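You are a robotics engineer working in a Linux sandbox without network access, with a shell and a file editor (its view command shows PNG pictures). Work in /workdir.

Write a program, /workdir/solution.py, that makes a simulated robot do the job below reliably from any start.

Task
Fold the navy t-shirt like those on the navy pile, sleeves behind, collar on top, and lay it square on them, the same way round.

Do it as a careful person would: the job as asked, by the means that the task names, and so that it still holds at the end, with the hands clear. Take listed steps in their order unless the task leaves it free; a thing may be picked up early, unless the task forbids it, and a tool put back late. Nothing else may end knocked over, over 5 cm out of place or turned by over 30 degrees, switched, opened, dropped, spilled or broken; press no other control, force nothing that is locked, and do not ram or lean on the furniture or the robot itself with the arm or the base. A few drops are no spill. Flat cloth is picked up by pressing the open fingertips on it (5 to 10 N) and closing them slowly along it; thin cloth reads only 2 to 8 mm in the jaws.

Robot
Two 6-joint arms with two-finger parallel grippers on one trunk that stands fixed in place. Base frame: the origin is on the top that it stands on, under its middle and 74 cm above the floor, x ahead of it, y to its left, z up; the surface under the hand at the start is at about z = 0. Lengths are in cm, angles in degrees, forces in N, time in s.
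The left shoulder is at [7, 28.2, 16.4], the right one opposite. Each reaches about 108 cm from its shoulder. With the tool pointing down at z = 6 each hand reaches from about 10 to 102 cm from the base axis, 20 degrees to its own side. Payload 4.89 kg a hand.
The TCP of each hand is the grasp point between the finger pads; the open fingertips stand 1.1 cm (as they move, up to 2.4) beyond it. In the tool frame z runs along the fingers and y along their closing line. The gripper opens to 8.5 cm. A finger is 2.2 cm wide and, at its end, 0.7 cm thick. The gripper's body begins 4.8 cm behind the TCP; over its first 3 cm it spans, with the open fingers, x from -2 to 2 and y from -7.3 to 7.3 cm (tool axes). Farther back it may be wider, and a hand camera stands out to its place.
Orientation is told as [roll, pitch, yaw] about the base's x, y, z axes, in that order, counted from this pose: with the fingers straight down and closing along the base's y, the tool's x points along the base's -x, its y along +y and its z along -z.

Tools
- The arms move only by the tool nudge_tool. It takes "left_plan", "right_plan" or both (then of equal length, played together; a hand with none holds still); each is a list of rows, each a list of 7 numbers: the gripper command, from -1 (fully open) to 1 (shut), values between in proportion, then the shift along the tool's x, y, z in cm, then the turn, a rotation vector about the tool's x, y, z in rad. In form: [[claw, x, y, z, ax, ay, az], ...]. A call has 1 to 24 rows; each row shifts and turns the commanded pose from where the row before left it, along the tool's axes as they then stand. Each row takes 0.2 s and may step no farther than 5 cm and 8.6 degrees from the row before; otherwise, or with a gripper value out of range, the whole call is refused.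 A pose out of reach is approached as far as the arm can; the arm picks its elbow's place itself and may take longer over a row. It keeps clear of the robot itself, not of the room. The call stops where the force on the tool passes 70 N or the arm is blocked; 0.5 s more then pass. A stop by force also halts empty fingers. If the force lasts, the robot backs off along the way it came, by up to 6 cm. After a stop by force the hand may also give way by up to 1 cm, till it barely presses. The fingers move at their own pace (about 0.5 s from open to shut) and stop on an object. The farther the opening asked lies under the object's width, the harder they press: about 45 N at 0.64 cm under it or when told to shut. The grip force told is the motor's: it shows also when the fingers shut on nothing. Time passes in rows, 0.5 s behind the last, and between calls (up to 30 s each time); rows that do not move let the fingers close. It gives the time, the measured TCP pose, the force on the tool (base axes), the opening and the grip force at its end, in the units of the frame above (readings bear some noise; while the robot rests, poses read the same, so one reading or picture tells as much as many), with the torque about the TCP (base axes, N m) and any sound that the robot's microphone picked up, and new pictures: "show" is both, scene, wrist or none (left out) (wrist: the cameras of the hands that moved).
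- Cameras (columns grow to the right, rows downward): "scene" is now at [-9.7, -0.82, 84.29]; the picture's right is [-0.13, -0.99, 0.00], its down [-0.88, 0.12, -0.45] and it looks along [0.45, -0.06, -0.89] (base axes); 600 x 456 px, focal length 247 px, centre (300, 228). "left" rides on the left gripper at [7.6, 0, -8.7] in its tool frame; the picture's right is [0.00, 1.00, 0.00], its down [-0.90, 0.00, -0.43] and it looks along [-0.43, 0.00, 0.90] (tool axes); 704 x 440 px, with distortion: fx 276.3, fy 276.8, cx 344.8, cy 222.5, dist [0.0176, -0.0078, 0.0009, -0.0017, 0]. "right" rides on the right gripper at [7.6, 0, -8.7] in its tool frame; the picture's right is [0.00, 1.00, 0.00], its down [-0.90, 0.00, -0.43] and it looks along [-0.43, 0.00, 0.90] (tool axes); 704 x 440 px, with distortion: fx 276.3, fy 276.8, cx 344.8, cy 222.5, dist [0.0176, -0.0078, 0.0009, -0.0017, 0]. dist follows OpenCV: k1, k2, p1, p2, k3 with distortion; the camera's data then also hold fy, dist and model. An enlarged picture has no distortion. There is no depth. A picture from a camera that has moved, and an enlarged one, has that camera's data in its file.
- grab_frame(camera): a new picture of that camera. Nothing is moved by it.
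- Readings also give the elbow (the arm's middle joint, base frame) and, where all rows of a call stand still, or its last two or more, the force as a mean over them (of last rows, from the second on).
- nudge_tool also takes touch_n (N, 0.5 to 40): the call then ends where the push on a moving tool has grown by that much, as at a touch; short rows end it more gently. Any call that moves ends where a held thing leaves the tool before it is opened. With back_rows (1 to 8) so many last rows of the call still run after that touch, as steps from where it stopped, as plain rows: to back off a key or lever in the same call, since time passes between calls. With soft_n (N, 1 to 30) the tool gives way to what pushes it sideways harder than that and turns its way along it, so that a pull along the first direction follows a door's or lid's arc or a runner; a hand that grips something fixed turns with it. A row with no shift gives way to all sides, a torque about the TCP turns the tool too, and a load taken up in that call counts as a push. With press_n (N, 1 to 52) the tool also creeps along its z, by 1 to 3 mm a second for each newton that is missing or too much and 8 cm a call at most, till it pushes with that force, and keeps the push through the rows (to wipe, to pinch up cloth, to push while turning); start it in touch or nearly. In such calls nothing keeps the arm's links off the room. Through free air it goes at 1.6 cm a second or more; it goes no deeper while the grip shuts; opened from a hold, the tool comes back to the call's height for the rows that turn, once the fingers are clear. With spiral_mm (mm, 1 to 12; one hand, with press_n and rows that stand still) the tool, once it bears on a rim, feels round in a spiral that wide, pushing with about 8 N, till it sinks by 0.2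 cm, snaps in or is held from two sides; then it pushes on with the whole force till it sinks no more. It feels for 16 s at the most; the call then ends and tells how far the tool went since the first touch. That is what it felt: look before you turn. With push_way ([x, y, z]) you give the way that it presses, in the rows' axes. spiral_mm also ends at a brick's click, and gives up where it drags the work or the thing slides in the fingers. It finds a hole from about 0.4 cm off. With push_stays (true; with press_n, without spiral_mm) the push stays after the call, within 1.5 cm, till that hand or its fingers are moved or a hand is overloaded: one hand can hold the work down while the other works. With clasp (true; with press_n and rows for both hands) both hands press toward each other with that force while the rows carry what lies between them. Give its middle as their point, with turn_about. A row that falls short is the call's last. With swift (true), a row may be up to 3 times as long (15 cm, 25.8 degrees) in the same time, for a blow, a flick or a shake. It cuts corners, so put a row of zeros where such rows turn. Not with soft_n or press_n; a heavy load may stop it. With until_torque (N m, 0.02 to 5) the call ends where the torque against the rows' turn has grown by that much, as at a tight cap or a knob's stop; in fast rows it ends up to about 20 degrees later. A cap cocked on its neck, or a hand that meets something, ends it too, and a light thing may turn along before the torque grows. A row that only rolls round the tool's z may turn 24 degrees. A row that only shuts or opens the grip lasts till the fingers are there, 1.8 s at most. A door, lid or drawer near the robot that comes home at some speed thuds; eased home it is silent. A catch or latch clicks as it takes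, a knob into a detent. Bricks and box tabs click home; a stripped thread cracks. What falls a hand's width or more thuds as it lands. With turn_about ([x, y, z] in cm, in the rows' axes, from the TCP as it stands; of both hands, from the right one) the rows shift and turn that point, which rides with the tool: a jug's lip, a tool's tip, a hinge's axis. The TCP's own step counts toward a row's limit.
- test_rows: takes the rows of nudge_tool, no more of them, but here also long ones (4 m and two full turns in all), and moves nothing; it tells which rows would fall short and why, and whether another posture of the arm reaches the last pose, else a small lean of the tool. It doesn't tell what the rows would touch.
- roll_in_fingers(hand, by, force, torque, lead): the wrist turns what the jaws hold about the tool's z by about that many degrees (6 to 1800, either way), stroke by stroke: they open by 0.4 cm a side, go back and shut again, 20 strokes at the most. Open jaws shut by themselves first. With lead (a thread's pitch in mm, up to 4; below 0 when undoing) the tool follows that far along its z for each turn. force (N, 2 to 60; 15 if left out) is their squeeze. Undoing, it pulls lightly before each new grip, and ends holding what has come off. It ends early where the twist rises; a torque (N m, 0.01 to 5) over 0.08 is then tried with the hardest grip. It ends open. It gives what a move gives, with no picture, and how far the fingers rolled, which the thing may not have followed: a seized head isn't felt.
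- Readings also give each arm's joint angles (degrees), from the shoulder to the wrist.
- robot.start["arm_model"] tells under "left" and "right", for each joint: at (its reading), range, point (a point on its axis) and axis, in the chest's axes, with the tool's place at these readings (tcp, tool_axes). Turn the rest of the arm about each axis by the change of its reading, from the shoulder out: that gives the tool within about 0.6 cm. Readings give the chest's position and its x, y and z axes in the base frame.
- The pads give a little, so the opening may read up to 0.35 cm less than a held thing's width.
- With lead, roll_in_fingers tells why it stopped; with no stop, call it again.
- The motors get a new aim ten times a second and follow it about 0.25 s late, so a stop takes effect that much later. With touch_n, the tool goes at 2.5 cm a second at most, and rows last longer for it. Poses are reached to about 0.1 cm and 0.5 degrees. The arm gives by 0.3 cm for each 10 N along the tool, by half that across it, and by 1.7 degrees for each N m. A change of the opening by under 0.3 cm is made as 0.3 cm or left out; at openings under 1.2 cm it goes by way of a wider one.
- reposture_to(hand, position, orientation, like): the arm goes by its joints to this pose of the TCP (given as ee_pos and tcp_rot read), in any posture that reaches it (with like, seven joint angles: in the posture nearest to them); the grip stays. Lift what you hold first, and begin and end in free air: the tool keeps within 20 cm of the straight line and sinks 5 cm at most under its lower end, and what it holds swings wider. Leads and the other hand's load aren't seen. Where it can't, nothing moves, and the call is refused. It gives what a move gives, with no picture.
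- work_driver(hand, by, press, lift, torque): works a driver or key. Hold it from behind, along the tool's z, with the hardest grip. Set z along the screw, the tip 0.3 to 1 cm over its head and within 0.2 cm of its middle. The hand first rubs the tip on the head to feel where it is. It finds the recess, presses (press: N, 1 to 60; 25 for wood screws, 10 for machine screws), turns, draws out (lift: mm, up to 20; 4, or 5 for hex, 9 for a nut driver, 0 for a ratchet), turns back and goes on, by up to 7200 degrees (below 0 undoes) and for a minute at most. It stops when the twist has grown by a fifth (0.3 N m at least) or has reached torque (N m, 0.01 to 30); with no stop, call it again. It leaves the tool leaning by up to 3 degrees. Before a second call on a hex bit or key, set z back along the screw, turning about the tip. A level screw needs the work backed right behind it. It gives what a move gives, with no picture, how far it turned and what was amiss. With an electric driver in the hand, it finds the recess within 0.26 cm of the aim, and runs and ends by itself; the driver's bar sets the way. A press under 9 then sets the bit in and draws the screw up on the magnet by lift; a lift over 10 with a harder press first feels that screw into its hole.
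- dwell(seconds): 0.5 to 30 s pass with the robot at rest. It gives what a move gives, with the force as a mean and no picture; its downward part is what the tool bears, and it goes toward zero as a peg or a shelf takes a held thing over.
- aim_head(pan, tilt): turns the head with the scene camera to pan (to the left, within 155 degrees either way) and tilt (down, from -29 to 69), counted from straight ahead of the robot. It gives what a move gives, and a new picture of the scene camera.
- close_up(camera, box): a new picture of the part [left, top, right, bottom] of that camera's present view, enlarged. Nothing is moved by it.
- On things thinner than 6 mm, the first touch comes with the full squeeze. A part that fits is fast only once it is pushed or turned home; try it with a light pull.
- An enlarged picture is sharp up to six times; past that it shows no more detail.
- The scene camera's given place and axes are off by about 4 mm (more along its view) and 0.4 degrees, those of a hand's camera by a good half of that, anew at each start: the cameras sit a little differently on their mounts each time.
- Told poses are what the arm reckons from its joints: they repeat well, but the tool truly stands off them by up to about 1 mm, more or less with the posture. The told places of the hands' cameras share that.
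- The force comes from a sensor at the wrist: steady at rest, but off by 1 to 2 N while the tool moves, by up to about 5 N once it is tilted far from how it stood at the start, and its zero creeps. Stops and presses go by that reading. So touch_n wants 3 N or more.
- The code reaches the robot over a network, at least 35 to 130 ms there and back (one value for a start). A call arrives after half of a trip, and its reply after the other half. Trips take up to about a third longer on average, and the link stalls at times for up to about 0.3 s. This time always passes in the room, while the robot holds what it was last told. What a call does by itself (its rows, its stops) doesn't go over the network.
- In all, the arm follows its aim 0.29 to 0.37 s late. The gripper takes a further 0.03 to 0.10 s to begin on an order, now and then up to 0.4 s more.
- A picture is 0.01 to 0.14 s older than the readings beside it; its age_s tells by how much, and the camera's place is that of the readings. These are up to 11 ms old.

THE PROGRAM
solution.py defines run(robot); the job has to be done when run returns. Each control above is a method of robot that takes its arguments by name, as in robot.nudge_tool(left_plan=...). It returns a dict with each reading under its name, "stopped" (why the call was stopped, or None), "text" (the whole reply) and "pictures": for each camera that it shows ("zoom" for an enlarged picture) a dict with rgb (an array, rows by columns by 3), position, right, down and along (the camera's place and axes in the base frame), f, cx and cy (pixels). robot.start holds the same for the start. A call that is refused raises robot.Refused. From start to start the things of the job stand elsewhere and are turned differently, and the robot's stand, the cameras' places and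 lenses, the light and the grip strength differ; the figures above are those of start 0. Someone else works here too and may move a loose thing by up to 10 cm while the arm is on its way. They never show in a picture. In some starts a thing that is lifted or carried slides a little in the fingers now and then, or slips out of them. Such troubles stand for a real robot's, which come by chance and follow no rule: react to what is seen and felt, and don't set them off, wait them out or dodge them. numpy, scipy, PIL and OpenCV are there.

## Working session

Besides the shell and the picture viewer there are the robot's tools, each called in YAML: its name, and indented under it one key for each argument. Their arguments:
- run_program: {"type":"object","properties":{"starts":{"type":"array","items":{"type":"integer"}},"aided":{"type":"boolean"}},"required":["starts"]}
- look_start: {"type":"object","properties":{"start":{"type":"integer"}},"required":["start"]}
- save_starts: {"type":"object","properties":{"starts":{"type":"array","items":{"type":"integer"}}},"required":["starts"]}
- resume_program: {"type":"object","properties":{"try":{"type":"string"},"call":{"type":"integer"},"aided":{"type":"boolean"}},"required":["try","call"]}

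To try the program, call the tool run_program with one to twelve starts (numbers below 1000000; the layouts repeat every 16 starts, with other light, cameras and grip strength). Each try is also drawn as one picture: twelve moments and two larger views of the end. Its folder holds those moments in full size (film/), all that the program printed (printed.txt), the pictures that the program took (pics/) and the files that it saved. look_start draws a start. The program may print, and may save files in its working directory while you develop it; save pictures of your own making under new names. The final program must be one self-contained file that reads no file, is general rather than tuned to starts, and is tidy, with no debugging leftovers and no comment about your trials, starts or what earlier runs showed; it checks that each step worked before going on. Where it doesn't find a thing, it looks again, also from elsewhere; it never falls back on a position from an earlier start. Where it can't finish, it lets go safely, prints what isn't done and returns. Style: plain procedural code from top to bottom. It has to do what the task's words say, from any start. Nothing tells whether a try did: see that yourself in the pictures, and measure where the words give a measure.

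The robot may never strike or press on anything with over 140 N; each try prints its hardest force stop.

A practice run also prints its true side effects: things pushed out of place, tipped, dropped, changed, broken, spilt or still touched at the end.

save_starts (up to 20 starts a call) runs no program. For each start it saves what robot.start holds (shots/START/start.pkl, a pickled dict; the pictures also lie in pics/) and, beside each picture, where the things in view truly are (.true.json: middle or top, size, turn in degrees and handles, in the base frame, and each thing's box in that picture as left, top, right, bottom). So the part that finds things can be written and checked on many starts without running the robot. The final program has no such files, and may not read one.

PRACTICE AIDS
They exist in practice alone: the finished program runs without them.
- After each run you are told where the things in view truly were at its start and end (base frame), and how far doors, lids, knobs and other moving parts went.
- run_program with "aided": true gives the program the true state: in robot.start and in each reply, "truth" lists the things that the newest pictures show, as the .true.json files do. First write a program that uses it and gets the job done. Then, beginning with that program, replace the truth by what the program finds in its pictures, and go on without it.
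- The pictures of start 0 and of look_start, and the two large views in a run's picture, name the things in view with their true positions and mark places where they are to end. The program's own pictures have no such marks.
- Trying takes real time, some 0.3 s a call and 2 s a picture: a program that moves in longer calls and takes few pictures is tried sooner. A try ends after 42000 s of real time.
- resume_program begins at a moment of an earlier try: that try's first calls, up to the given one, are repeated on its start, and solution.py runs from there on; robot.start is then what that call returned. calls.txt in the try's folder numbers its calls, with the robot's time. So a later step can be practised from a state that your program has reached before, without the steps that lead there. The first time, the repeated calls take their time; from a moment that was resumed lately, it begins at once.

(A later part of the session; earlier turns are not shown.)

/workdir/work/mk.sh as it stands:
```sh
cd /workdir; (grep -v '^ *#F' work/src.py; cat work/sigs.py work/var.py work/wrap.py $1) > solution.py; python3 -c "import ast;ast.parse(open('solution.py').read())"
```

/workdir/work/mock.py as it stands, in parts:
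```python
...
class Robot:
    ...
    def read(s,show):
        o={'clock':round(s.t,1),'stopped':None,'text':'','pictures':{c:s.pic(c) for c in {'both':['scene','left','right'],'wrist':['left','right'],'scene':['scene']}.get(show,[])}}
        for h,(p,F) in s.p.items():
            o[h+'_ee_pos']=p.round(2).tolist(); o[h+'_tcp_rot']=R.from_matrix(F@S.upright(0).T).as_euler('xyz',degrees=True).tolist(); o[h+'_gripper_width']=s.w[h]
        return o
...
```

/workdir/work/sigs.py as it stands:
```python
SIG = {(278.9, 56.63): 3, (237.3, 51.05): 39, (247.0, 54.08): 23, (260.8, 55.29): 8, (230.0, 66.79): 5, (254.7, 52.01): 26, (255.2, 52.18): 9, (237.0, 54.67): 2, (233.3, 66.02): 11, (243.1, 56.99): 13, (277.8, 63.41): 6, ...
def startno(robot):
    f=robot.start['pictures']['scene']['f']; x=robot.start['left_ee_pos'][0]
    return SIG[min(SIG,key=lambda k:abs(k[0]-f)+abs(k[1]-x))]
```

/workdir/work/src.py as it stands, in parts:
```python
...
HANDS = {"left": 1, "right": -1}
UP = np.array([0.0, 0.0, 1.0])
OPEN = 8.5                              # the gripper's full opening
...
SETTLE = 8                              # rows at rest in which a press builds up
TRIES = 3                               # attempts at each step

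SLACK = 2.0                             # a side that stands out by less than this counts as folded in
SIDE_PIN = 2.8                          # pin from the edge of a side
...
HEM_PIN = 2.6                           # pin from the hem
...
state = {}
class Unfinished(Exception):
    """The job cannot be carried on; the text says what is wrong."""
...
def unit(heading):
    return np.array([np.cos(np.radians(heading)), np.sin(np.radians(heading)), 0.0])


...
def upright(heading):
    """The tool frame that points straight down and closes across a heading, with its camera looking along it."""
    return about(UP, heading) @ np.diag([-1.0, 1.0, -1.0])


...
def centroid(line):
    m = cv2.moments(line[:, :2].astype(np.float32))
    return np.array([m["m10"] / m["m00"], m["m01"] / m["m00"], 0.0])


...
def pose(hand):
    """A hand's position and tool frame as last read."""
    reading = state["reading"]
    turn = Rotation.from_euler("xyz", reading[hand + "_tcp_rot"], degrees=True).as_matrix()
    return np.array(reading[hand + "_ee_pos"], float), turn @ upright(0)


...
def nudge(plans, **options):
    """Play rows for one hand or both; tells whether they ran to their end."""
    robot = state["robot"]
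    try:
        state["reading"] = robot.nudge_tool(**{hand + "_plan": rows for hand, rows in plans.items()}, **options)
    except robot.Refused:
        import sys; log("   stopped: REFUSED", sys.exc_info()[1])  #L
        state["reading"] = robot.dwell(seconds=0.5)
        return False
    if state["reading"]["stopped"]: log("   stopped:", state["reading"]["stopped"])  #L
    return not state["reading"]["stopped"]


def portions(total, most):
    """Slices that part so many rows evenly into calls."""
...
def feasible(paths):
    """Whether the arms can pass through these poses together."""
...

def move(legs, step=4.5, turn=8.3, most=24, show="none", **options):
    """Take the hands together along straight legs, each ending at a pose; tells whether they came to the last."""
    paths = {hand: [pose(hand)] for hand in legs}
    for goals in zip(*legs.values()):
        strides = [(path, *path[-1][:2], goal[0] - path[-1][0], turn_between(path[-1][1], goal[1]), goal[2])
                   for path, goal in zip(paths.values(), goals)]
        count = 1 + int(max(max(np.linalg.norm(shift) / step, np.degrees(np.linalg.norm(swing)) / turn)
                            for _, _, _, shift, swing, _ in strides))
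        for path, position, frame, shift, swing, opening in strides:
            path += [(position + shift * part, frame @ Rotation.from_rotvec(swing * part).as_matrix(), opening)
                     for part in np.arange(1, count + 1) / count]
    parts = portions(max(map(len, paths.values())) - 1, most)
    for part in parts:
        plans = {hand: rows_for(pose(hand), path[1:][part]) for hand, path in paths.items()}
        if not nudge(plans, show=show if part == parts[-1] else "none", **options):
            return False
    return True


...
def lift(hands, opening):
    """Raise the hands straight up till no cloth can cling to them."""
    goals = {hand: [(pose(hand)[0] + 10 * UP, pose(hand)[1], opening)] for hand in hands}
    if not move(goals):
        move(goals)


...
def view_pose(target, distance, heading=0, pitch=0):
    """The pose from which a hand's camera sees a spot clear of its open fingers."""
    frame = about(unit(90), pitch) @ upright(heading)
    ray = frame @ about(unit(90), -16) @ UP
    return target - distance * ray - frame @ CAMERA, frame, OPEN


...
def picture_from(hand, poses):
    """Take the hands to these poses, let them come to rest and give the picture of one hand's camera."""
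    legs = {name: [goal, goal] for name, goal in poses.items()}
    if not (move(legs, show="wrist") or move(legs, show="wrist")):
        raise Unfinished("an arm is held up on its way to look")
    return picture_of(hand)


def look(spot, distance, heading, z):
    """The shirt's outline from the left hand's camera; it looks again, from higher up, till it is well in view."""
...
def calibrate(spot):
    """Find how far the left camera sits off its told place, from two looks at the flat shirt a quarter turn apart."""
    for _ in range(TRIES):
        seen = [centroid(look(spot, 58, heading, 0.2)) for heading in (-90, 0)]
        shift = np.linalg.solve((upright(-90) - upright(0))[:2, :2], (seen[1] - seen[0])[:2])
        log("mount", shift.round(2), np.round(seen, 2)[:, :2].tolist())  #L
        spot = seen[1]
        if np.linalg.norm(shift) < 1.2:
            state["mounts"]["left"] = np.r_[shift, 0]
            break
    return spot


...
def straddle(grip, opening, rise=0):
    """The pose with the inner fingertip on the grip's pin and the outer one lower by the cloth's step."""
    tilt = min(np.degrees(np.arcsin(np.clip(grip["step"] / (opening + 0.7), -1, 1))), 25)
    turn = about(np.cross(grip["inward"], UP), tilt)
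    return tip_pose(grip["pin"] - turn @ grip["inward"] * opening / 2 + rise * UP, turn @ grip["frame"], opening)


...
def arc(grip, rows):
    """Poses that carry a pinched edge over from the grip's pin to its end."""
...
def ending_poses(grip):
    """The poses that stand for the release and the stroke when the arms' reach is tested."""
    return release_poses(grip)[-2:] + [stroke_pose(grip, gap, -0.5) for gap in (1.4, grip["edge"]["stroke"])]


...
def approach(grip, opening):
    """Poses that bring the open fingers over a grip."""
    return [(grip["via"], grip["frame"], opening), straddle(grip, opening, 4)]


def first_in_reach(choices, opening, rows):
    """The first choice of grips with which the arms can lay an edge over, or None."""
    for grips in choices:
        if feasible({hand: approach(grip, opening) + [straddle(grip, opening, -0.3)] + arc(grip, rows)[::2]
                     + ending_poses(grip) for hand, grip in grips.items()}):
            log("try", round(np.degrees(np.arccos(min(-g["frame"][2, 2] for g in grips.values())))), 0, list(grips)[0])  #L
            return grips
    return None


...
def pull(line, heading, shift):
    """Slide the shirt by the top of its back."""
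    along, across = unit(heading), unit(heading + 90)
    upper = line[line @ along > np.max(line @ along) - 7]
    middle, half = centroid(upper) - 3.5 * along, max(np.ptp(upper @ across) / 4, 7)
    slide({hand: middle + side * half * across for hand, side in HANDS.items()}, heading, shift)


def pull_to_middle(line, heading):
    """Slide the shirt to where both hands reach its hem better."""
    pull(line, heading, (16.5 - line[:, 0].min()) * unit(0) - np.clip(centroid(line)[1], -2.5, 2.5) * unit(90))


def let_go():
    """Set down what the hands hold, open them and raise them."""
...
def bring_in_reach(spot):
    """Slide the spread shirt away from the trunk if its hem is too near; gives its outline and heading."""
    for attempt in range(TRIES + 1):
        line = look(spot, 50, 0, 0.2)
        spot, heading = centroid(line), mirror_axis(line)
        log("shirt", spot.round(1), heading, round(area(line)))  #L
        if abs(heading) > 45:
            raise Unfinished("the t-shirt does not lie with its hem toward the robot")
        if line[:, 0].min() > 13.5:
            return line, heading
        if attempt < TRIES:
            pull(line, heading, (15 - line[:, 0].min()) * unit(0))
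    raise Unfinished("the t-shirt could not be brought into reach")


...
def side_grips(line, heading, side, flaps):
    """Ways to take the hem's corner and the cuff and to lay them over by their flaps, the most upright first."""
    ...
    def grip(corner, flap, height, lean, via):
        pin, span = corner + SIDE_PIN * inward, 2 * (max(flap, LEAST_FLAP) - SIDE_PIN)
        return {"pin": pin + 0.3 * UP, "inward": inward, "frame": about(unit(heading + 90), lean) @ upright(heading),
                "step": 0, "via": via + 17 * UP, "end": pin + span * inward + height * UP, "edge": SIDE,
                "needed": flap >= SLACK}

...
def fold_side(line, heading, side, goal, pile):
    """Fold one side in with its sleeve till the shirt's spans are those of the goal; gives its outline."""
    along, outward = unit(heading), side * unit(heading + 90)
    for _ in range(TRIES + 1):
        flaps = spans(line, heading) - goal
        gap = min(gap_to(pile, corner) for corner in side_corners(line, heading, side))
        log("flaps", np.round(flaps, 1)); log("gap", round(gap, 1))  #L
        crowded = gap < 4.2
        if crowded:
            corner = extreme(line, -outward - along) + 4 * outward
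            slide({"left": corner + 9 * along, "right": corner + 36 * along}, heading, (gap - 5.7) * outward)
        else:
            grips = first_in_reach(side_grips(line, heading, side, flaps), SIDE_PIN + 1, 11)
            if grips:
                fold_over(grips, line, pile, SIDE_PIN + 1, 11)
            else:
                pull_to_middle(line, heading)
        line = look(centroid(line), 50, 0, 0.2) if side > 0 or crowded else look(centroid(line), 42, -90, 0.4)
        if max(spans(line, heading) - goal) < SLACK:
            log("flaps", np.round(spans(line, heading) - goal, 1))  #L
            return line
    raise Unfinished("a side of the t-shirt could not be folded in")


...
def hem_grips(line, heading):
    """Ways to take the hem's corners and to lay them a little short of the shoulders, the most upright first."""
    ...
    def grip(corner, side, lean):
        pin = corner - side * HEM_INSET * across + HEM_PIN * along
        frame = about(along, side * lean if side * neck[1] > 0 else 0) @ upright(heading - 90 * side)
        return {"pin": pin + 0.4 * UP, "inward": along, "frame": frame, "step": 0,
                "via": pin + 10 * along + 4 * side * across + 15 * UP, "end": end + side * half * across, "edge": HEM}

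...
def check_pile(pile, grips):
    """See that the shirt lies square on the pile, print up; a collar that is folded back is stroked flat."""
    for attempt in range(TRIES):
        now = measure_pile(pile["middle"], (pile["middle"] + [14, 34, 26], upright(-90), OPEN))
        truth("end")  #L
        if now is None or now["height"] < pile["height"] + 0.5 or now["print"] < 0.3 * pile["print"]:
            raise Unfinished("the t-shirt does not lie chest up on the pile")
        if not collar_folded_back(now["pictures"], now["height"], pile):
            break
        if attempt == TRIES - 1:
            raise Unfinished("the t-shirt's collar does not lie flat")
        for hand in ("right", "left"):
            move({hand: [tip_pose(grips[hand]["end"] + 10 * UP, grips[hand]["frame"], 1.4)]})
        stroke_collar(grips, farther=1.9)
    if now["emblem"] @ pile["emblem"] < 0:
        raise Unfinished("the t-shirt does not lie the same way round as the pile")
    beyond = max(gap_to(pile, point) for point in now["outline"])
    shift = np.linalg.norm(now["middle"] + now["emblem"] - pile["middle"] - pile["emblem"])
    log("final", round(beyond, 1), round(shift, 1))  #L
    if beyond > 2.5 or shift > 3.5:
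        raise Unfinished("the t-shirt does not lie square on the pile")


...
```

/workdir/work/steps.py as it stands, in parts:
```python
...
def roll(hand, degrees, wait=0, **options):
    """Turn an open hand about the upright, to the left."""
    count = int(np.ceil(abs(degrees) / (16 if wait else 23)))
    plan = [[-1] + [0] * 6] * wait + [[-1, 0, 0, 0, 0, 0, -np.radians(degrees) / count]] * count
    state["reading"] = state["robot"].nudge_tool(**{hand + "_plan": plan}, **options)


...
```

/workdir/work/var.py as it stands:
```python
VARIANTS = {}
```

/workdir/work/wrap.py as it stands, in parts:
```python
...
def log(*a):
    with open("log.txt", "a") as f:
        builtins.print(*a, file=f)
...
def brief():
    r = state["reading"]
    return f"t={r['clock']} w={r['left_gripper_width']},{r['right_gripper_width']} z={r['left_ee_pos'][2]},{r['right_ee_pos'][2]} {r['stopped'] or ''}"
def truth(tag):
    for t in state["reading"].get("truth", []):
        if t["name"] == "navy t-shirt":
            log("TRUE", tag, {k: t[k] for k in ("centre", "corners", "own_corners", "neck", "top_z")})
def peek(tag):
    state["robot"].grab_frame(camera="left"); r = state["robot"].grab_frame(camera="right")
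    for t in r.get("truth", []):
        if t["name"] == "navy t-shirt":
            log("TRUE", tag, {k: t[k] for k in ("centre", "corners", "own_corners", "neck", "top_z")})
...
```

```bash
cd /workdir && python3 - <<'E'
s=open('work/src.py').read()
def rep(a,b):
    global s
    assert s.count(a)==1,(s.count(a),a)
    s=s.replace(a,b)
rep('''def move(legs, step=4.5, turn=8.3, most=24, show="none", **options):''','''def move(legs, step=4.5, turn=8.3, most=24, show="none", within=1.5, **options):''')
rep('''            return False
    return True


def progress(''','''            return False
    log("arrived", [round(float(np.linalg.norm(path[-1][0] - pose(hand)[0])), 1) for hand, path in paths.items()], state["reading"]["clock"]) if max(np.linalg.norm(path[-1][0] - pose(hand)[0]) for hand, path in paths.items()) > 0.6 else 0  #L
    return all(np.linalg.norm(path[-1][0] - pose(hand)[0]) < within for hand, path in paths.items())


def progress(''')
rep('''    """Raise the hands straight up till no cloth can cling to them."""
    goals = {hand: [(pose(hand)[0] + 10 * UP, pose(hand)[1], opening)] for hand in hands}
    if not move(goals):
        move(goals)
''','''    """Raise the hands till no cloth can cling to them: straight up, or slanting away from a shoulder in the way."""
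    starts = {hand: pose(hand) for hand in hands}
    for ahead in (0, 0, 10):
        if move({hand: [(position + 10 * UP + ahead * unit(0), frame, opening)]
                 for hand, (position, frame) in starts.items()}):
            break
''')
rep('''    if not (move(legs, show="wrist") or move(legs, show="wrist")):
        raise Unfinished("an arm is held up on its way to look")
''','''    if not move(legs, show="wrist", within=5):
        # Arms that hold each other up go one after the other.
        for name in (*(name for name in legs if name != hand), hand):
            arrived = move({name: legs[name]}, show="wrist", within=5)
        if not arrived:
            raise Unfinished("an arm is held up on its way to look")
''')
rep('''    """The first choice of grips with which the arms can lay an edge over, or None."""
    for grips in choices:
        if feasible({hand: approach(grip, opening) + [straddle(grip, opening, -0.3)] + arc(grip, rows)[::2]
                     + ending_poses(grip) for hand, grip in grips.items()}):
''','''    """The first choice of grips with which the arms can lay an edge over with some room to spare, or None."""
    def path(grip):
        nearer = dict(grip, pin=grip["pin"] - SPARE * unit(0))
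        return (approach(nearer, opening) + [straddle(nearer, opening, -0.3)] + arc(grip, rows)[::2]
                + ending_poses(grip))

    for grips in choices:
        if feasible({hand: path(grip) for hand, grip in grips.items()}):
''')
rep('''TRIES = 3                               # attempts at each step
''','''TRIES = 3                               # attempts at each step
SPARE = 0.6                             # a grip has to be in reach even this much nearer to the trunk
''')
rep('''    pull(line, heading, (16.5 - line[:, 0].min()) * unit(0) - np.clip(centroid(line)[1], -2.5, 2.5) * unit(90))
''','''    ahead = max(16.5 - line[:, 0].min(), 0)
    pull(line, heading, ahead * unit(0) - np.clip(centroid(line)[1], -2.5, 2.5) * unit(90))
''')
open('work/src.py','w').write(s)
E
cat > work/dry7.py <<'E'

def poly(pts):
    pts = np.array(pts, float); out = []
    for a, b in zip(pts, np.roll(pts, -1, 0)):
        n = int(np.linalg.norm(b - a) / 0.15); out += [np.r_[a + (b - a) * k / n, 0] for k in range(n)]
    return np.array(out)
def run(robot):
    global SPARE, log
    state.update(robot=robot, reading=robot.start, mounts={hand: np.zeros(3) for hand in HANDS}, doubted=[])
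    L = log; log = lambda *a: None
    rng = np.random.default_rng(0)
    def pick(ch, op, rows):
        g = first_in_reach(ch, op, rows)
        return -1 if g is None else [c is g for c in ch].index(True)
    for y, x0 in ((12, 15.3), (9.5, 16.5), (7, 15.3), (2, 15.3), (-1.5, 15.3), (-8, 15.3), (-5.5, 16.5)):
        out = {}
        for k in range(8 if y in (12, 9.5, -8, 7) else 3):
            x = x0 + rng.normal(0, 0.2); w = 16.3 + rng.normal(0, 0.15); cx = x + 33.6 + rng.normal(0, 0.25); cw = 25.0 + rng.normal(0, 0.3)
            full = poly([(x, y - w), (x, y + w), (x + 27, y + w), (cx - 5, y + cw - 3), (cx, y + cw), (x + 43, y + 5), (x + 43, y - 5), (cx, y - cw), (cx - 5, y - cw + 3), (x + 27, y - w)])
            half = poly([(x, y - w + 0.5), (x, y + 9.5), (x + 41, y + 9.7), (x + 43, y + 5), (x + 43, y - 5), (cx, y - cw + 0.5), (cx - 5, y - cw + 3), (x + 27, y - w)])
            hw = 9.0 + rng.normal(0, 0.5)
            strip = poly([(x, y - hw), (x, y + hw), (x + 41, y + 9.5), (x + 43, y + 5), (x + 43, y - 5), (x + 41, y - 9.5)])
            for SPARE in (0, 0.4, 0.8):
                if k == 0 and SPARE == 0:
                    move({"left": [view_pose(np.array([38., y, 0]), 50, 0)], "right": [(np.array([50.0, y - 30, 26.0]), upright(0), OPEN)]})
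                a = pick(side_grips(full, 0, 1, np.array([6.8, 15.5])), SIDE_PIN + 1, 11)
                b = pick(side_grips(half, 0, -1, np.array([6.5, 15.0])), SIDE_PIN + 1, 11)
                c = pick(hem_grips(strip, 0), HEM_PIN + 1, 15)
                out.setdefault(SPARE, []).append((a, b, c))
        for k, v in out.items(): L(y, x0, k, "left", [t[0] for t in v], "right", [t[1] for t in v], "hem", [t[2] for t in v])
E
sh work/mk.sh work/dry7.py
```

```text
(no output)
```

run_program:
  starts: [214]
  aided: true

```text
start 214: the program ran to its end; ended at 50 s after 626 calls; force stops 0; side effects: none; picture: runs/073_start214/film.png
truly, at the start (base frame, cm): navy t-shirt middle [38.1, 12.0, 0.2], its own corners (two of the hem, then the upper outer ends) [[15.0, -4.7, 0.2], [15.0, 28.6, 0.2], [49.6, 37.2, 0.3], [49.6, -13.2, 0.3]], the middle of its top edge [58.4, 12.0, 0.2], 100% lying open; mailing bags pack middle [62.5, 55.0, 1.8], turned -90.0 degrees; folded red t-shirt middle [36.5, 50.8, 3.1], turned -89.0 degrees; tissue paper pack middle [62.5, -31.0, 1.8], turned -90.0 degrees; folded navy t-shirt middle [35.1, -27.0, 5.2], turned -95.0 degrees; folded red t-shirt middle [36.9, 50.1, 1.0], turned -91.0 degrees; folded navy t-shirt middle [34.9, -27.3, 3.1], turned -94.0 degrees; folded navy t-shirt middle [35.4, -28.1, 1.0], turned -97.0 degrees
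truly, at the end (base frame, cm): navy t-shirt middle [38.1, 12.0, 0.2], its own corners (two of the hem, then the upper outer ends) [[15.0, -4.7, 0.2], [15.0, 28.6, 0.2], [49.6, 37.2, 0.3], [49.6, -13.2, 0.3]], the middle of its top edge [58.4, 12.0, 0.2], 100% lying open; folded navy t-shirt middle [35.1, -27.0, 5.2], turned -95.0 degrees; tissue paper pack middle [62.5, -31.0, 1.8], turned -90.0 degrees; folded navy t-shirt middle [34.9, -27.3, 3.1], turned -94.0 degrees; folded navy t-shirt middle [35.4, -28.1, 1.0], turned -97.0 degrees; lens cleaner bottle middle [61.8, -67.0, 21.4], turned -70.0 degrees
```

```bash
cd /workdir && cp work/final_069.py solution.py; cat runs/073_*/log.txt; cat runs/073_*/printed.txt; S="244 260 276 261 248 250 253 254 240 241 242"; cat $(for n in $S; do echo runs/069_start$n/printed.txt; done); python3 work/me.py 069 $S; rm -rf runs/069*/__pycache__
```

```text
12 15.3 0 left [3, 3, 3, 3, 3, 3, 3, 3] right [0, 0, 0, 0, 0, 0, 0, 0] hem [0, 0, 0, 1, 1, 1, 1, 1]
12 15.3 0.4 left [3, 3, 3, 3, 3, 3, 3, 3] right [0, 0, 0, 0, 0, 0, 0, 0] hem [0, 0, 0, 1, 1, 1, 1, 1]
12 15.3 0.8 left [3, 3, 3, 3, -1, 3, -1, 3] right [0, 0, 0, 0, 0, 0, 0, 0] hem [1, 0, 0, 1, 1, 1, 1, 1]
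9.5 16.5 0 left [2, 2, 2, 2, 2, 2, 2, 2] right [0, 0, 0, 0, 0, 0, 0, 0] hem [0, 0, 0, 0, 0, 0, 0, 0]
9.5 16.5 0.4 left [2, 2, 2, 2, 2, 2, 2, 2] right [0, 0, 0, 0, 0, 0, 0, 0] hem [0, 0, 0, 0, 0, 0, 0, 0]
9.5 16.5 0.8 left [2, 2, 2, 2, 2, 2, 2, 2] right [0, 0, 0, 0, 0, 0, 0, 0] hem [0, 0, 0, 0, 0, 0, 0, 0]
7 15.3 0 left [1, 1, 1, 1, 1, 1, 1, 1] right [0, 0, 0, 0, 0, 0, 0, 0] hem [0, 0, 0, 0, 0, 0, 0, 0]
7 15.3 0.4 left [1, 1, 1, 1, 1, 1, 1, 1] right [0, 0, 0, 0, 0, 0, 0, 0] hem [0, 0, 0, 0, 0, 0, 0, 0]
7 15.3 0.8 left [1, 1, 2, 1, 1, 1, 1, 2] right [0, 0, 0, 0, 0, 0, 0, 0] hem [0, 0, 0, 0, 0, 0, 0, 0]
2 15.3 0 left [0, 0, 0] right [0, 0, 0] hem [0, 0, 0]
2 15.3 0.4 left [0, 0, 0] right [0, 0, 0] hem [0, 0, 0]
2 15.3 0.8 left [0, 0, 0] right [0, 0, 0] hem [0, 0, 0]
-1.5 15.3 0 left [0, 0, 0] right [0, 0, 0] hem [0, 0, 0]
-1.5 15.3 0.4 left [0, 0, 0] right [0, 0, 0] hem [0, 0, 0]
-1.5 15.3 0.8 left [0, 0, 0] right [0, 0, 0] hem [0, 0, 0]
-8 15.3 0 left [0, 0, 0, 0, 0, 0, 0, 0] right [2, 2, 2, 2, 2, 2, 2, 2] hem [0, 0, 0, 0, 0, 0, 0, 0]
-8 15.3 0.4 left [0, 0, 0, 0, 0, 0, 0, 0] right [4, 4, 2, 2, 2, 2, 2, 2] hem [0, 0, 0, 0, 0, 0, 0, 0]
-8 15.3 0.8 left [0, 0, 0, 0, 0, 0, 0, 0] right [4, 4, 4, 4, 4, 2, 4, 4] hem [0, 0, 0, 0, 0, 0, 0, 0]
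-5.5 16.5 0 left [0, 0, 0] right [2, 0, 2] hem [0, 0, 0]
-5.5 16.5 0.4 left [0, 0, 0] right [2, 2, 2] hem [0, 0, 0]
-5.5 16.5 0.8 left [0, 0, 0] right [2, 2, 2] hem [0, 0, 0]
244 off pile edges: near -0.2 far -0.9 left +0.2 right -0.3 size 21.7 x 18.6 turn +2.4
260 off pile edges: near -0.2 far -0.8 left +0.8 right -0.3 size 21.9 x 19.4 turn -1.1
276 off pile edges: near -0.5 far -0.2 left +0.3 right +0.3 size 22.2 x 19.3 turn +0.6
261 off pile edges: near -0.4 far -1.7 left +0.6 right +0.6 size 20.9 x 19.4 turn +2.9
248 off pile edges: near +0.5 far -1.6 left -0.1 right +0.3 size 21.9 x 18.8 turn +1.3
250 off pile edges: near -1.4 far +0.4 left +0.6 right -0.6 size 21.7 x 18.9 turn -0.8
253 off pile edges: near -1.3 far +0.2 left -0.6 right +1.1 size 21.7 x 19.5 turn +0.6
254 off pile edges: near -0.1 far -0.8 left -0.0 right -0.0 size 21.7 x 18.6 turn -3.6
240 off pile edges: near -1.3 far -0.3 left +0.6 right +0.1 size 21.4 x 19.1 turn -1.8
241 off pile edges: near -0.3 far -0.6 left +1.1 right -0.3 size 22.2 x 19.6 turn -1.6
242 off pile edges: near -0.8 far -1.1 left +0.3 right -0.3 size 21.0 x 18.9 turn -0.4
```

View /workdir/work/v.png

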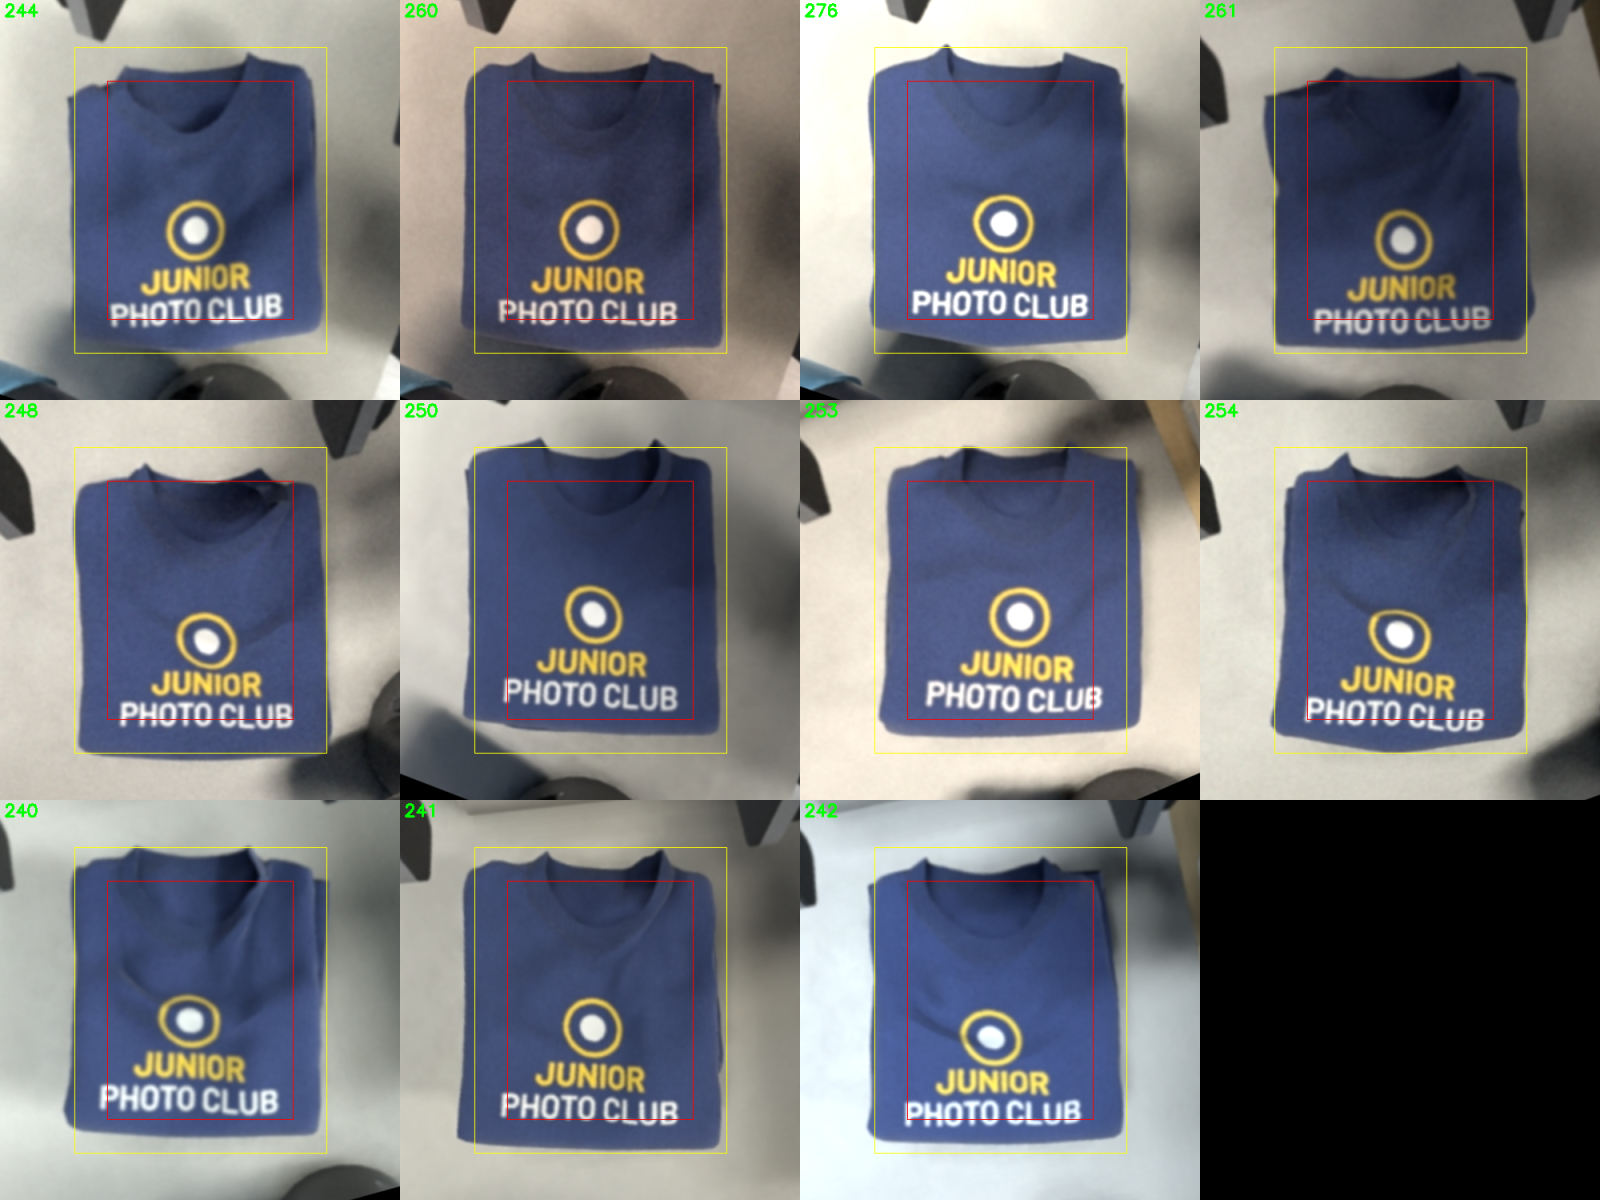

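```bash
cd /workdir && python3 - <<'E'
s=open('work/src.py').read()
def rep(a,b):
    global s
    assert s.count(a)==1,(s.count(a),a)
    s=s.replace(a,b)
rep('''def first_in_reach(choices, opening, rows):
    """The first choice of grips with which the arms can lay an edge over with some room to spare, or None."""
    def path(grip):
        nearer = dict(grip, pin=grip["pin"] - SPARE * unit(0))
        return (approach(nearer, opening) + [straddle(nearer, opening, -0.3)] + arc(grip, rows)[::2]
                + ending_poses(grip))
''','''def first_in_reach(choices, opening, rows, attempt):
    """The first choice of grips with which the arms can lay an edge over with some room to spare, or None."""
    def path(grip):
        nearer = dict(grip, pin=grip["pin"] - SPARE * (attempt + 1) * unit(0))
        return (approach(grip, opening) + [straddle(nearer, opening, rise) for rise in (4, -0.3)]
                + arc(grip, rows)[::2] + ending_poses(grip))
''')
rep('''SPARE = 0.6                             # a grip has to be in reach even this much nearer to the trunk
''','''SPARE = 0.6                             # room that a grip has to leave toward the trunk; it grows with each attempt
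''')
rep('''    for _ in range(TRIES + 1):
        flaps = spans''','''    for attempt in range(TRIES + 1):
        flaps = spans''')
rep('side, flaps), SIDE_PIN + 1, 11)','side, flaps), SIDE_PIN + 1, 11, attempt)')
rep('''    for _ in range(TRIES):
        grips = first_in_reach(hem_grips(line, heading), HEM_PIN + 1, 15)''','''    for attempt in range(TRIES):
        grips = first_in_reach(hem_grips(line, heading), HEM_PIN + 1, 15, attempt)''')
open('work/src.py','w').write(s)
E
cat > work/x74.py <<'E'

def run(robot):
    state.update(robot=robot, reading=robot.start, mounts={hand: np.zeros(3) for hand in HANDS}, doubted=[])
    try:
        lift(HANDS, 3.8); log("lifted", brief(), pose("right")[0])
        line = look(np.array([38., -11, 0]), 42, -90, 0.4)
        pile = {"middle": np.array([29.7, -48.2, 0]), "heading": -15, "length": 22.9, "width": 18.9}
        line = fold_side(line, 0, -1, pile["width"] + np.array([0.2, 0.7]), pile)
        truth("strip")
    except Unfinished as e:
        let_go(); log("Not done", e)
E
sh work/mk.sh work/x74.py
```

```text
(no output)
```

resume_program:
  try: "069_start245"
  call: 24
  aided: true

```text
start 245: the program ran to its end; ended at 81 s after 20 calls; force stops 0; side effects: none; picture: runs/074_start245/film.png
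truly, at the start (base frame, cm): navy t-shirt middle [38.1, -8.0, 0.2], its own corners (two of the hem, then the upper outer ends) [[15.0, -24.7, 0.2], [15.0, 8.6, 0.2], [49.6, 17.2, 0.3], [49.6, -33.2, 0.3]], the middle of its top edge [58.4, -8.0, 0.2], 100% lying open; tissue paper pack middle [62.5, -51.0, 1.8], turned -90.0 degrees; folded navy t-shirt middle [29.7, -48.2, 5.2], turned -105.0 degrees; folded navy t-shirt middle [29.4, -48.6, 3.1], turned -103.0 degrees; folded navy t-shirt middle [29.9, -49.1, 1.0], turned -106.0 degrees; mailing bags pack middle [62.5, 35.0, 1.8], turned -90.0 degrees; folded red t-shirt middle [36.5, 30.8, 3.1], turned -89.0 degrees; folded red t-shirt middle [36.9, 30.1, 1.0], turned -91.0 degrees
truly, at the end (base frame, cm): navy t-shirt middle [36.9, -8.0, 0.8], its own corners (two of the hem, then the upper outer ends) [[19.0, -1.8, 2.1], [14.7, -4.3, 1.5], [47.1, -13.8, 0.9], [48.7, -6.7, 1.8]], the middle of its top edge [56.4, -10.2, 0.2], 51% lying open; tissue paper pack middle [62.5, -51.0, 1.8], turned -90.0 degrees; folded navy t-shirt middle [29.7, -48.2, 5.2], turned -105.0 degrees; folded navy t-shirt middle [29.4, -48.6, 3.1], turned -103.0 degrees; folded navy t-shirt middle [29.9, -49.1, 1.0], turned -106.0 degrees
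```

```bash
cd /workdir && cp work/final_069.py solution.py; cut -c1-260 runs/074_*/log.txt; cp $(ls runs/074_*/pics/*_left.png | tail -1) work/v.png
```

```text
arrived [6.8, 9.8] 46.5
arrived [4.5, 9.8] 47.4
lifted t=49.1 w=3.83,3.83 z=12.45,12.84  [ 26.65 -23.14  12.84]
flaps [ 5.5 12.9]
gap 11.3
side -1 [ 15.4 -24.    0. ] [ 48.3 -31.9   0. ] [ 5.5 12.9]
try 22 0 right
wrong right 2.2
wrong left 0.0
REAL 90 7 {'press_n': 6} 63.0
pinch t=63.0 w=0.26,0.33 z=2.66,2.81 
over t=66.8 w=0.26,0.33 z=3.67,3.64 
room right 1429 5.0
room left 2127 8.0
TRUE loose {'centre': [37.6, -8.8, 0.7], 'corners': [[57.2, 0.3, 1.0], [14.7, 0.5, 0.7], [14.9, -17.5, 1.2], [56.2, -18.8, 0.4]], 'own_corners': [[15.3, -10.9, 1.2], [14.8, -5.4, 1.5], [48.9, -13.4, 0.9], [49.5, -7.4, 2.3]], 'neck': [57.6, -8.7, 0.2], 'top_z':
REAL 67 10 {'press_n': 7} 73.3
spread t=75.9 w=5.45,5.48 z=2.81,2.44  [(3.5, -1.5, 0.08), (4.9, -1.5, 0.17)] [np.float64(-0.7), np.float64(-0.4)]
flaps [-6.2 -0.5]
TRUE strip {'centre': [36.9, -8.0, 0.8], 'corners': [[14.7, 1.5, 0.6], [14.7, -11.8, 1.1], [53.7, -20.1, 0.3], [57.0, -1.2, 0.9]], 'own_corners': [[19.0, -1.8, 2.1], [14.7, -4.3, 1.5], [47.1, -13.8, 0.9], [48.7, -6.7, 1.8]], 'neck': [56.4, -10.2, 0.2], 'top_z'
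```

View /workdir/work/v.png

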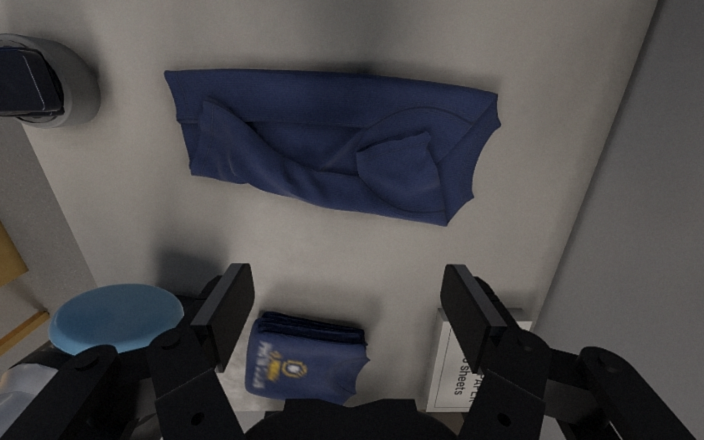

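```bash
cd /workdir && ls runs/074_start245/film runs/074_start245/pics/*.png | tr '\n' ' '; cat runs/074_start245/calls.txt | tail -14 | tr '\n' ';'; python3 - <<'E'
import cv2,numpy as np,glob
fs=sorted(glob.glob('runs/074_start245/film/*.png'))[-6:]+sorted(glob.glob('runs/074_start245/pics/*_right.png'))[-3:]
ims=[]
for f in fs:
    im=cv2.imread(f)
    if 'film' in f:
        h,w=im.shape[:2]; im=im[int(h*.25):int(h*.8),int(w*.3):int(w*.85)]
    im=cv2.resize(im,(560,400),interpolation=cv2.INTER_CUBIC); cv2.putText(im,f.split('/')[-1],(5,22),0,.8,(0,255,0),2); ims.append(im)
cv2.imwrite('work/v.png',np.vstack([np.hstack(ims[i:i+3]) for i in range(0,9,3)]))
E
```

```text
runs/074_start245/pics/037_left.png runs/074_start245/pics/037_right.png runs/074_start245/pics/044_left.png runs/074_start245/pics/044_right.png runs/074_start245/pics/051_left.png runs/074_start245/pics/051_right.png runs/074_start245/pics/058_left.png runs/074_start245/pics/058_right.png  runs/074_start245/film: 00_42s.png 01_47s.png 02_47s.png 03_52s.png 04_58s.png 05_58s.png 06_65s.png 07_65s.png 08_71s.png 09_76s.png 10_76s.png 11_81s.png 31 52.5 s test_rows;32 52.6 s test_rows;33 52.6 s test_rows;34 58.3 s nudge_tool;35 60.2 s nudge_tool;36 63.0 s nudge_tool;37 64.9 s nudge_tool;38 66.8 s nudge_tool;39 69.1 s nudge_tool;40 70.6 s nudge_tool;41 73.3 s nudge_tool;42 75.9 s nudge_tool;43 77.2 s nudge_tool;44 80.5 s nudge_tool;
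```

View /workdir/work/v.png

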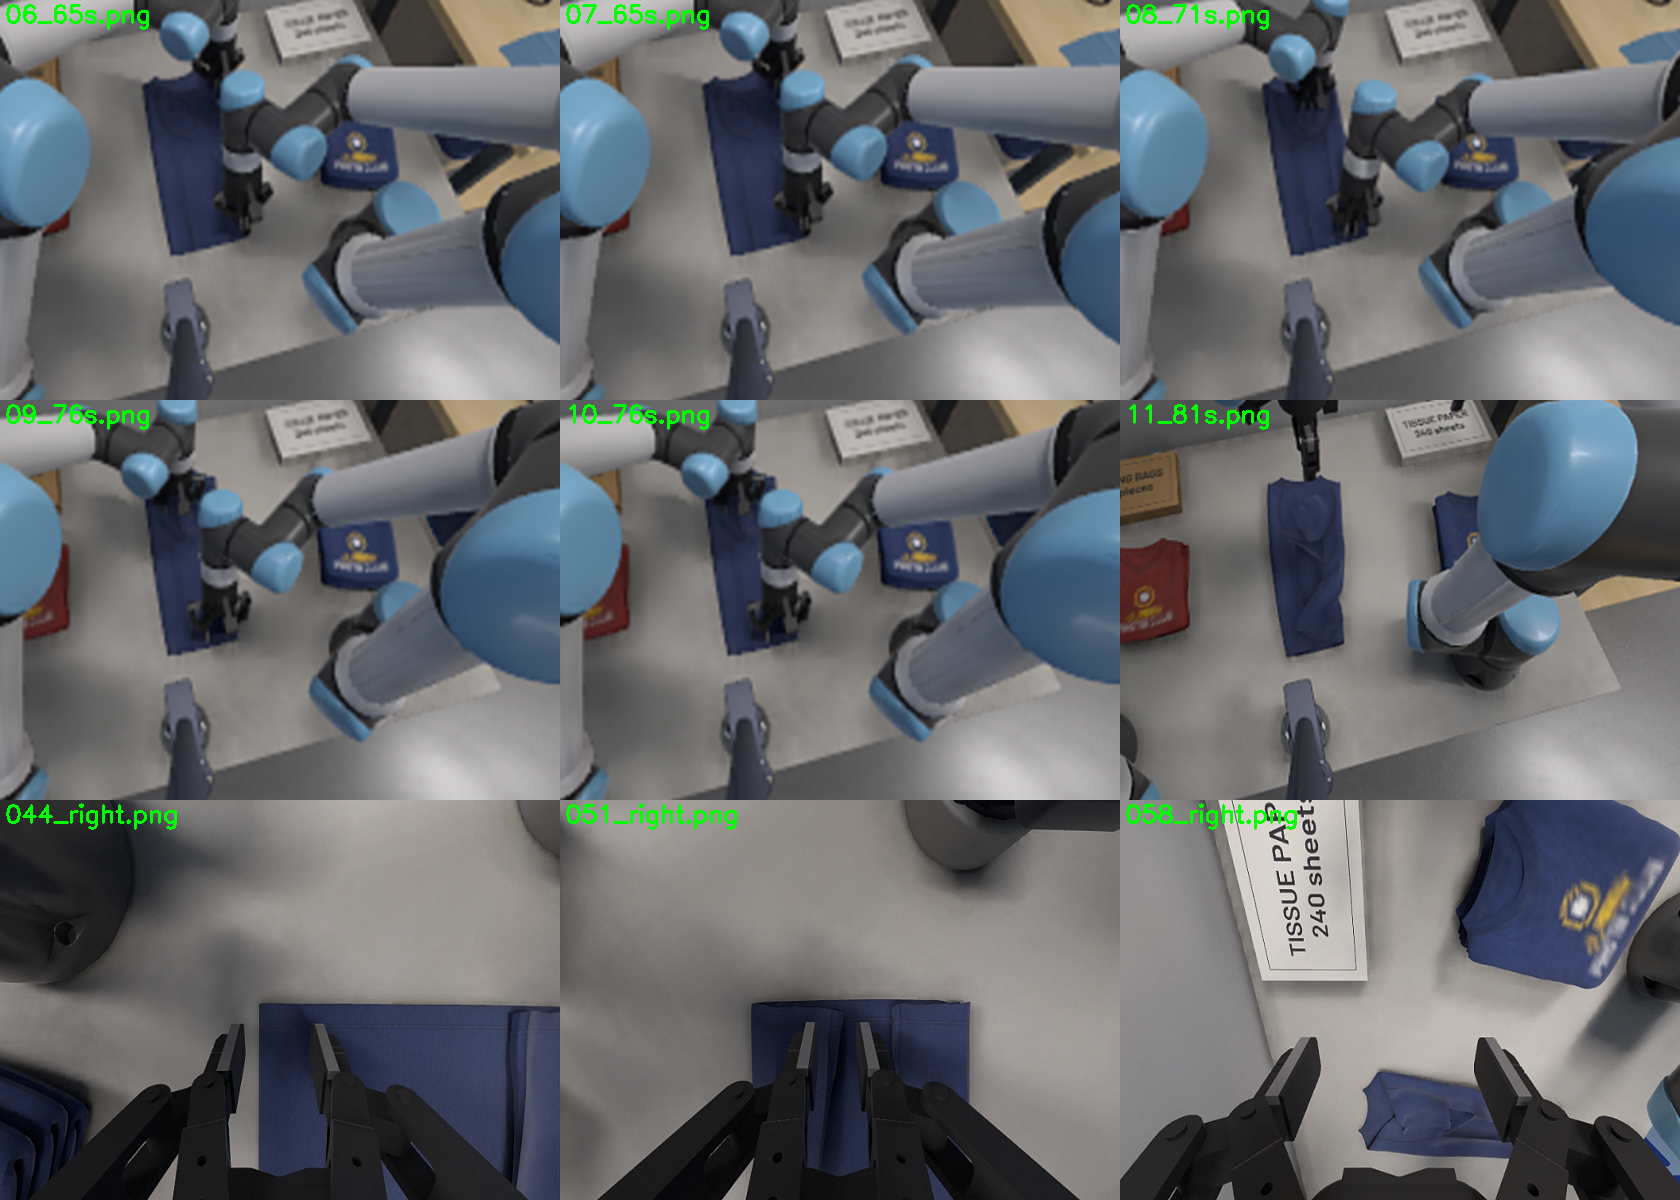

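```bash
cd /workdir && cat > work/x75.py <<'E'

def run(robot):
    state.update(robot=robot, reading=robot.start, mounts={hand: np.zeros(3) for hand in HANDS}, doubted=[])
    log(robot.start["text"]); peek("0")
    for dz in (1.5, 1.5, 3, 4):
        move({h: [(pose(h)[0] + dz * UP, pose(h)[1], 5.6)] for h in HANDS}, show="both")
        log(brief(), state["reading"]["right_wrist_force"], state["reading"]["right_gripper_force"]); truth(dz)
E
sh work/mk.sh work/x75.py
```

```text
(no output)
```

resume_program:
  try: "074_start245"
  call: 42
  aided: true

```text
start 245: the program ran to its end; ended at 81 s after 6 calls; force stops 0; side effects: club tee is still touched; picture: runs/075_start245/film.png
truly, at the start (base frame, cm): navy t-shirt middle [38.1, -8.0, 0.2], its own corners (two of the hem, then the upper outer ends) [[15.0, -24.7, 0.2], [15.0, 8.6, 0.2], [49.6, 17.2, 0.3], [49.6, -33.2, 0.3]], the middle of its top edge [58.4, -8.0, 0.2], 100% lying open; tissue paper pack middle [62.5, -51.0, 1.8], turned -90.0 degrees; folded navy t-shirt middle [29.7, -48.2, 5.2], turned -105.0 degrees; folded navy t-shirt middle [29.4, -48.6, 3.1], turned -103.0 degrees; folded navy t-shirt middle [29.9, -49.1, 1.0], turned -106.0 degrees; mailing bags pack middle [62.5, 35.0, 1.8], turned -90.0 degrees; folded red t-shirt middle [36.5, 30.8, 3.1], turned -89.0 degrees; folded red t-shirt middle [36.9, 30.1, 1.0], turned -91.0 degrees
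truly, at the end (base frame, cm): navy t-shirt middle [36.9, -8.2, 1.4], its own corners (two of the hem, then the upper outer ends) [[15.4, -8.2, 10.4], [14.8, -4.2, 1.5], [47.4, -13.7, 0.9], [49.0, -6.7, 1.7]], the middle of its top edge [56.6, -10.1, 0.2], 52% lying open; folded navy t-shirt middle [29.7, -48.2, 5.2], turned -105.0 degrees; folded navy t-shirt middle [29.4, -48.6, 3.1], turned -103.0 degrees; folded red t-shirt middle [36.9, 30.1, 1.0], turned -91.0 degrees; folded red t-shirt middle [36.5, 30.8, 3.1], turned -89.0 degrees; folded navy t-shirt middle [29.9, -49.1, 1.0], turned -106.0 degrees
```

```bash
cd /workdir && cp work/final_069.py solution.py; cut -c1-330 runs/075_*/log.txt | grep -vE '^(chest|head|left_)'; python3 - <<'E'
import cv2,numpy as np,glob
fs=sorted(glob.glob('runs/075_start245/pics/*_right.png'))[-5:]+sorted(glob.glob('runs/075_start245/pics/*_scene.png'))[-1:]
ims=[]
for f in fs:
    im=cv2.imread(f); h,w=im.shape[:2]
    im=im[int(h*.25):int(h*.8),int(w*.3):int(w*.85)] if 'scene' in f else im[int(h*.3):,int(w*.2):int(w*.8)]
    im=cv2.resize(np.clip(im*1.5,0,255).astype(np.uint8),(560,410),interpolation=cv2.INTER_CUBIC); cv2.putText(im,f.split('/')[-1],(5,22),0,.8,(0,255,0),2); ims.append(im)
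cv2.imwrite('work/v.png',np.vstack([np.hstack(ims[i:i+3]) for i in range(0,6,3)]))
E
```

```text
clock: 75.9
right_ee_pos: [16.93, -11.11, 2.43]
right_tcp_rot: [4.3, 22.1, 1.5]
right_wrist_force: [-0.2, -1.5, 3.5]
right_torque: [-0.08, -0.06, -0.04]
right_gripper_width: 5.48
right_gripper_force: 0.0
right_joint angles: [33.5, -0.5, 0.0, 143.3, 126.0, 74.8, 30.5]
right_elbow: [5.3, -41.58, 58.88]
left joints allow a turn about the tool's z of: [210.0, -130.0]
right joints allow a turn about the tool's z of: [140.0, -200.0]
TRUE 0 {'centre': [37.6, -8.5, 0.6], 'corners': [[14.9, 1.2, 0.7], [14.7, -15.1, 0.2], [55.8, -19.2, 0.3], [57.3, 0.0, 0.8]], 'own_corners': [[15.5, -8.0, 0.9], [14.9, -4.7, 1.5], [48.8, -13.4, 0.8], [49.8, -6.6, 1.9]], 'neck': [57.6, -9.1, 0.2], 'top_z': 2.6}
t=77.6 w=5.71,5.45 z=4.05,3.85  [0.0, 0.6, -0.5] 0.0
TRUE 1.5 {'centre': [37.5, -8.5, 0.7], 'corners': [[14.9, 1.3, 0.7], [14.6, -15.4, 0.2], [55.7, -19.1, 0.3], [57.3, 0.0, 0.9]], 'own_corners': [[15.4, -8.2, 1.9], [14.9, -4.6, 1.5], [48.7, -13.4, 0.9], [49.9, -6.4, 1.7]], 'neck': [57.6, -9.1, 0.2], 'top_z': 2.5}
t=78.5 w=5.71,5.45 z=5.57,5.32  [-0.3, 0.5, -0.4] 0.1
TRUE 1.5 {'centre': [37.5, -8.4, 0.7], 'corners': [[14.9, 1.3, 0.7], [14.6, -15.4, 0.5], [55.7, -19.1, 0.3], [57.3, 0.0, 0.9]], 'own_corners': [[15.4, -8.2, 3.4], [14.9, -4.6, 1.5], [48.7, -13.4, 0.9], [49.9, -6.4, 1.7]], 'neck': [57.6, -9.1, 0.2], 'top_z': 3.4}
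REAL 70 1 {'show': 'both'} 80.2
t=80.2 w=5.71,5.54 z=8.55,8.36  [-0.4, 0.3, -0.8] 0.0
TRUE 3 {'centre': [37.4, -8.3, 0.9], 'corners': [[14.9, 1.6, 0.7], [14.7, -14.1, 2.9], [55.5, -19.3, 0.5], [57.3, -0.2, 0.9]], 'own_corners': [[15.5, -8.1, 6.4], [14.9, -4.3, 1.5], [48.5, -13.5, 0.9], [49.8, -6.4, 1.7]], 'neck': [57.4, -9.2, 0.2], 'top_z': 6.5}
t=81.1 w=5.71,5.54 z=12.53,12.33  [-0.2, 0.3, -0.5] 0.2
TRUE 4 {'centre': [36.9, -8.2, 1.4], 'corners': [[14.9, 1.7, 0.6], [14.8, -13.3, 7.8], [54.0, -20.0, 0.4], [57.1, -1.0, 0.9]], 'own_corners': [[15.4, -8.2, 10.4], [14.8, -4.3, 1.5], [47.4, -13.7, 0.9], [49.0, -6.7, 1.7]], 'neck': [56.6, -10.0, 0.2], 'top_z': 10.5}
```

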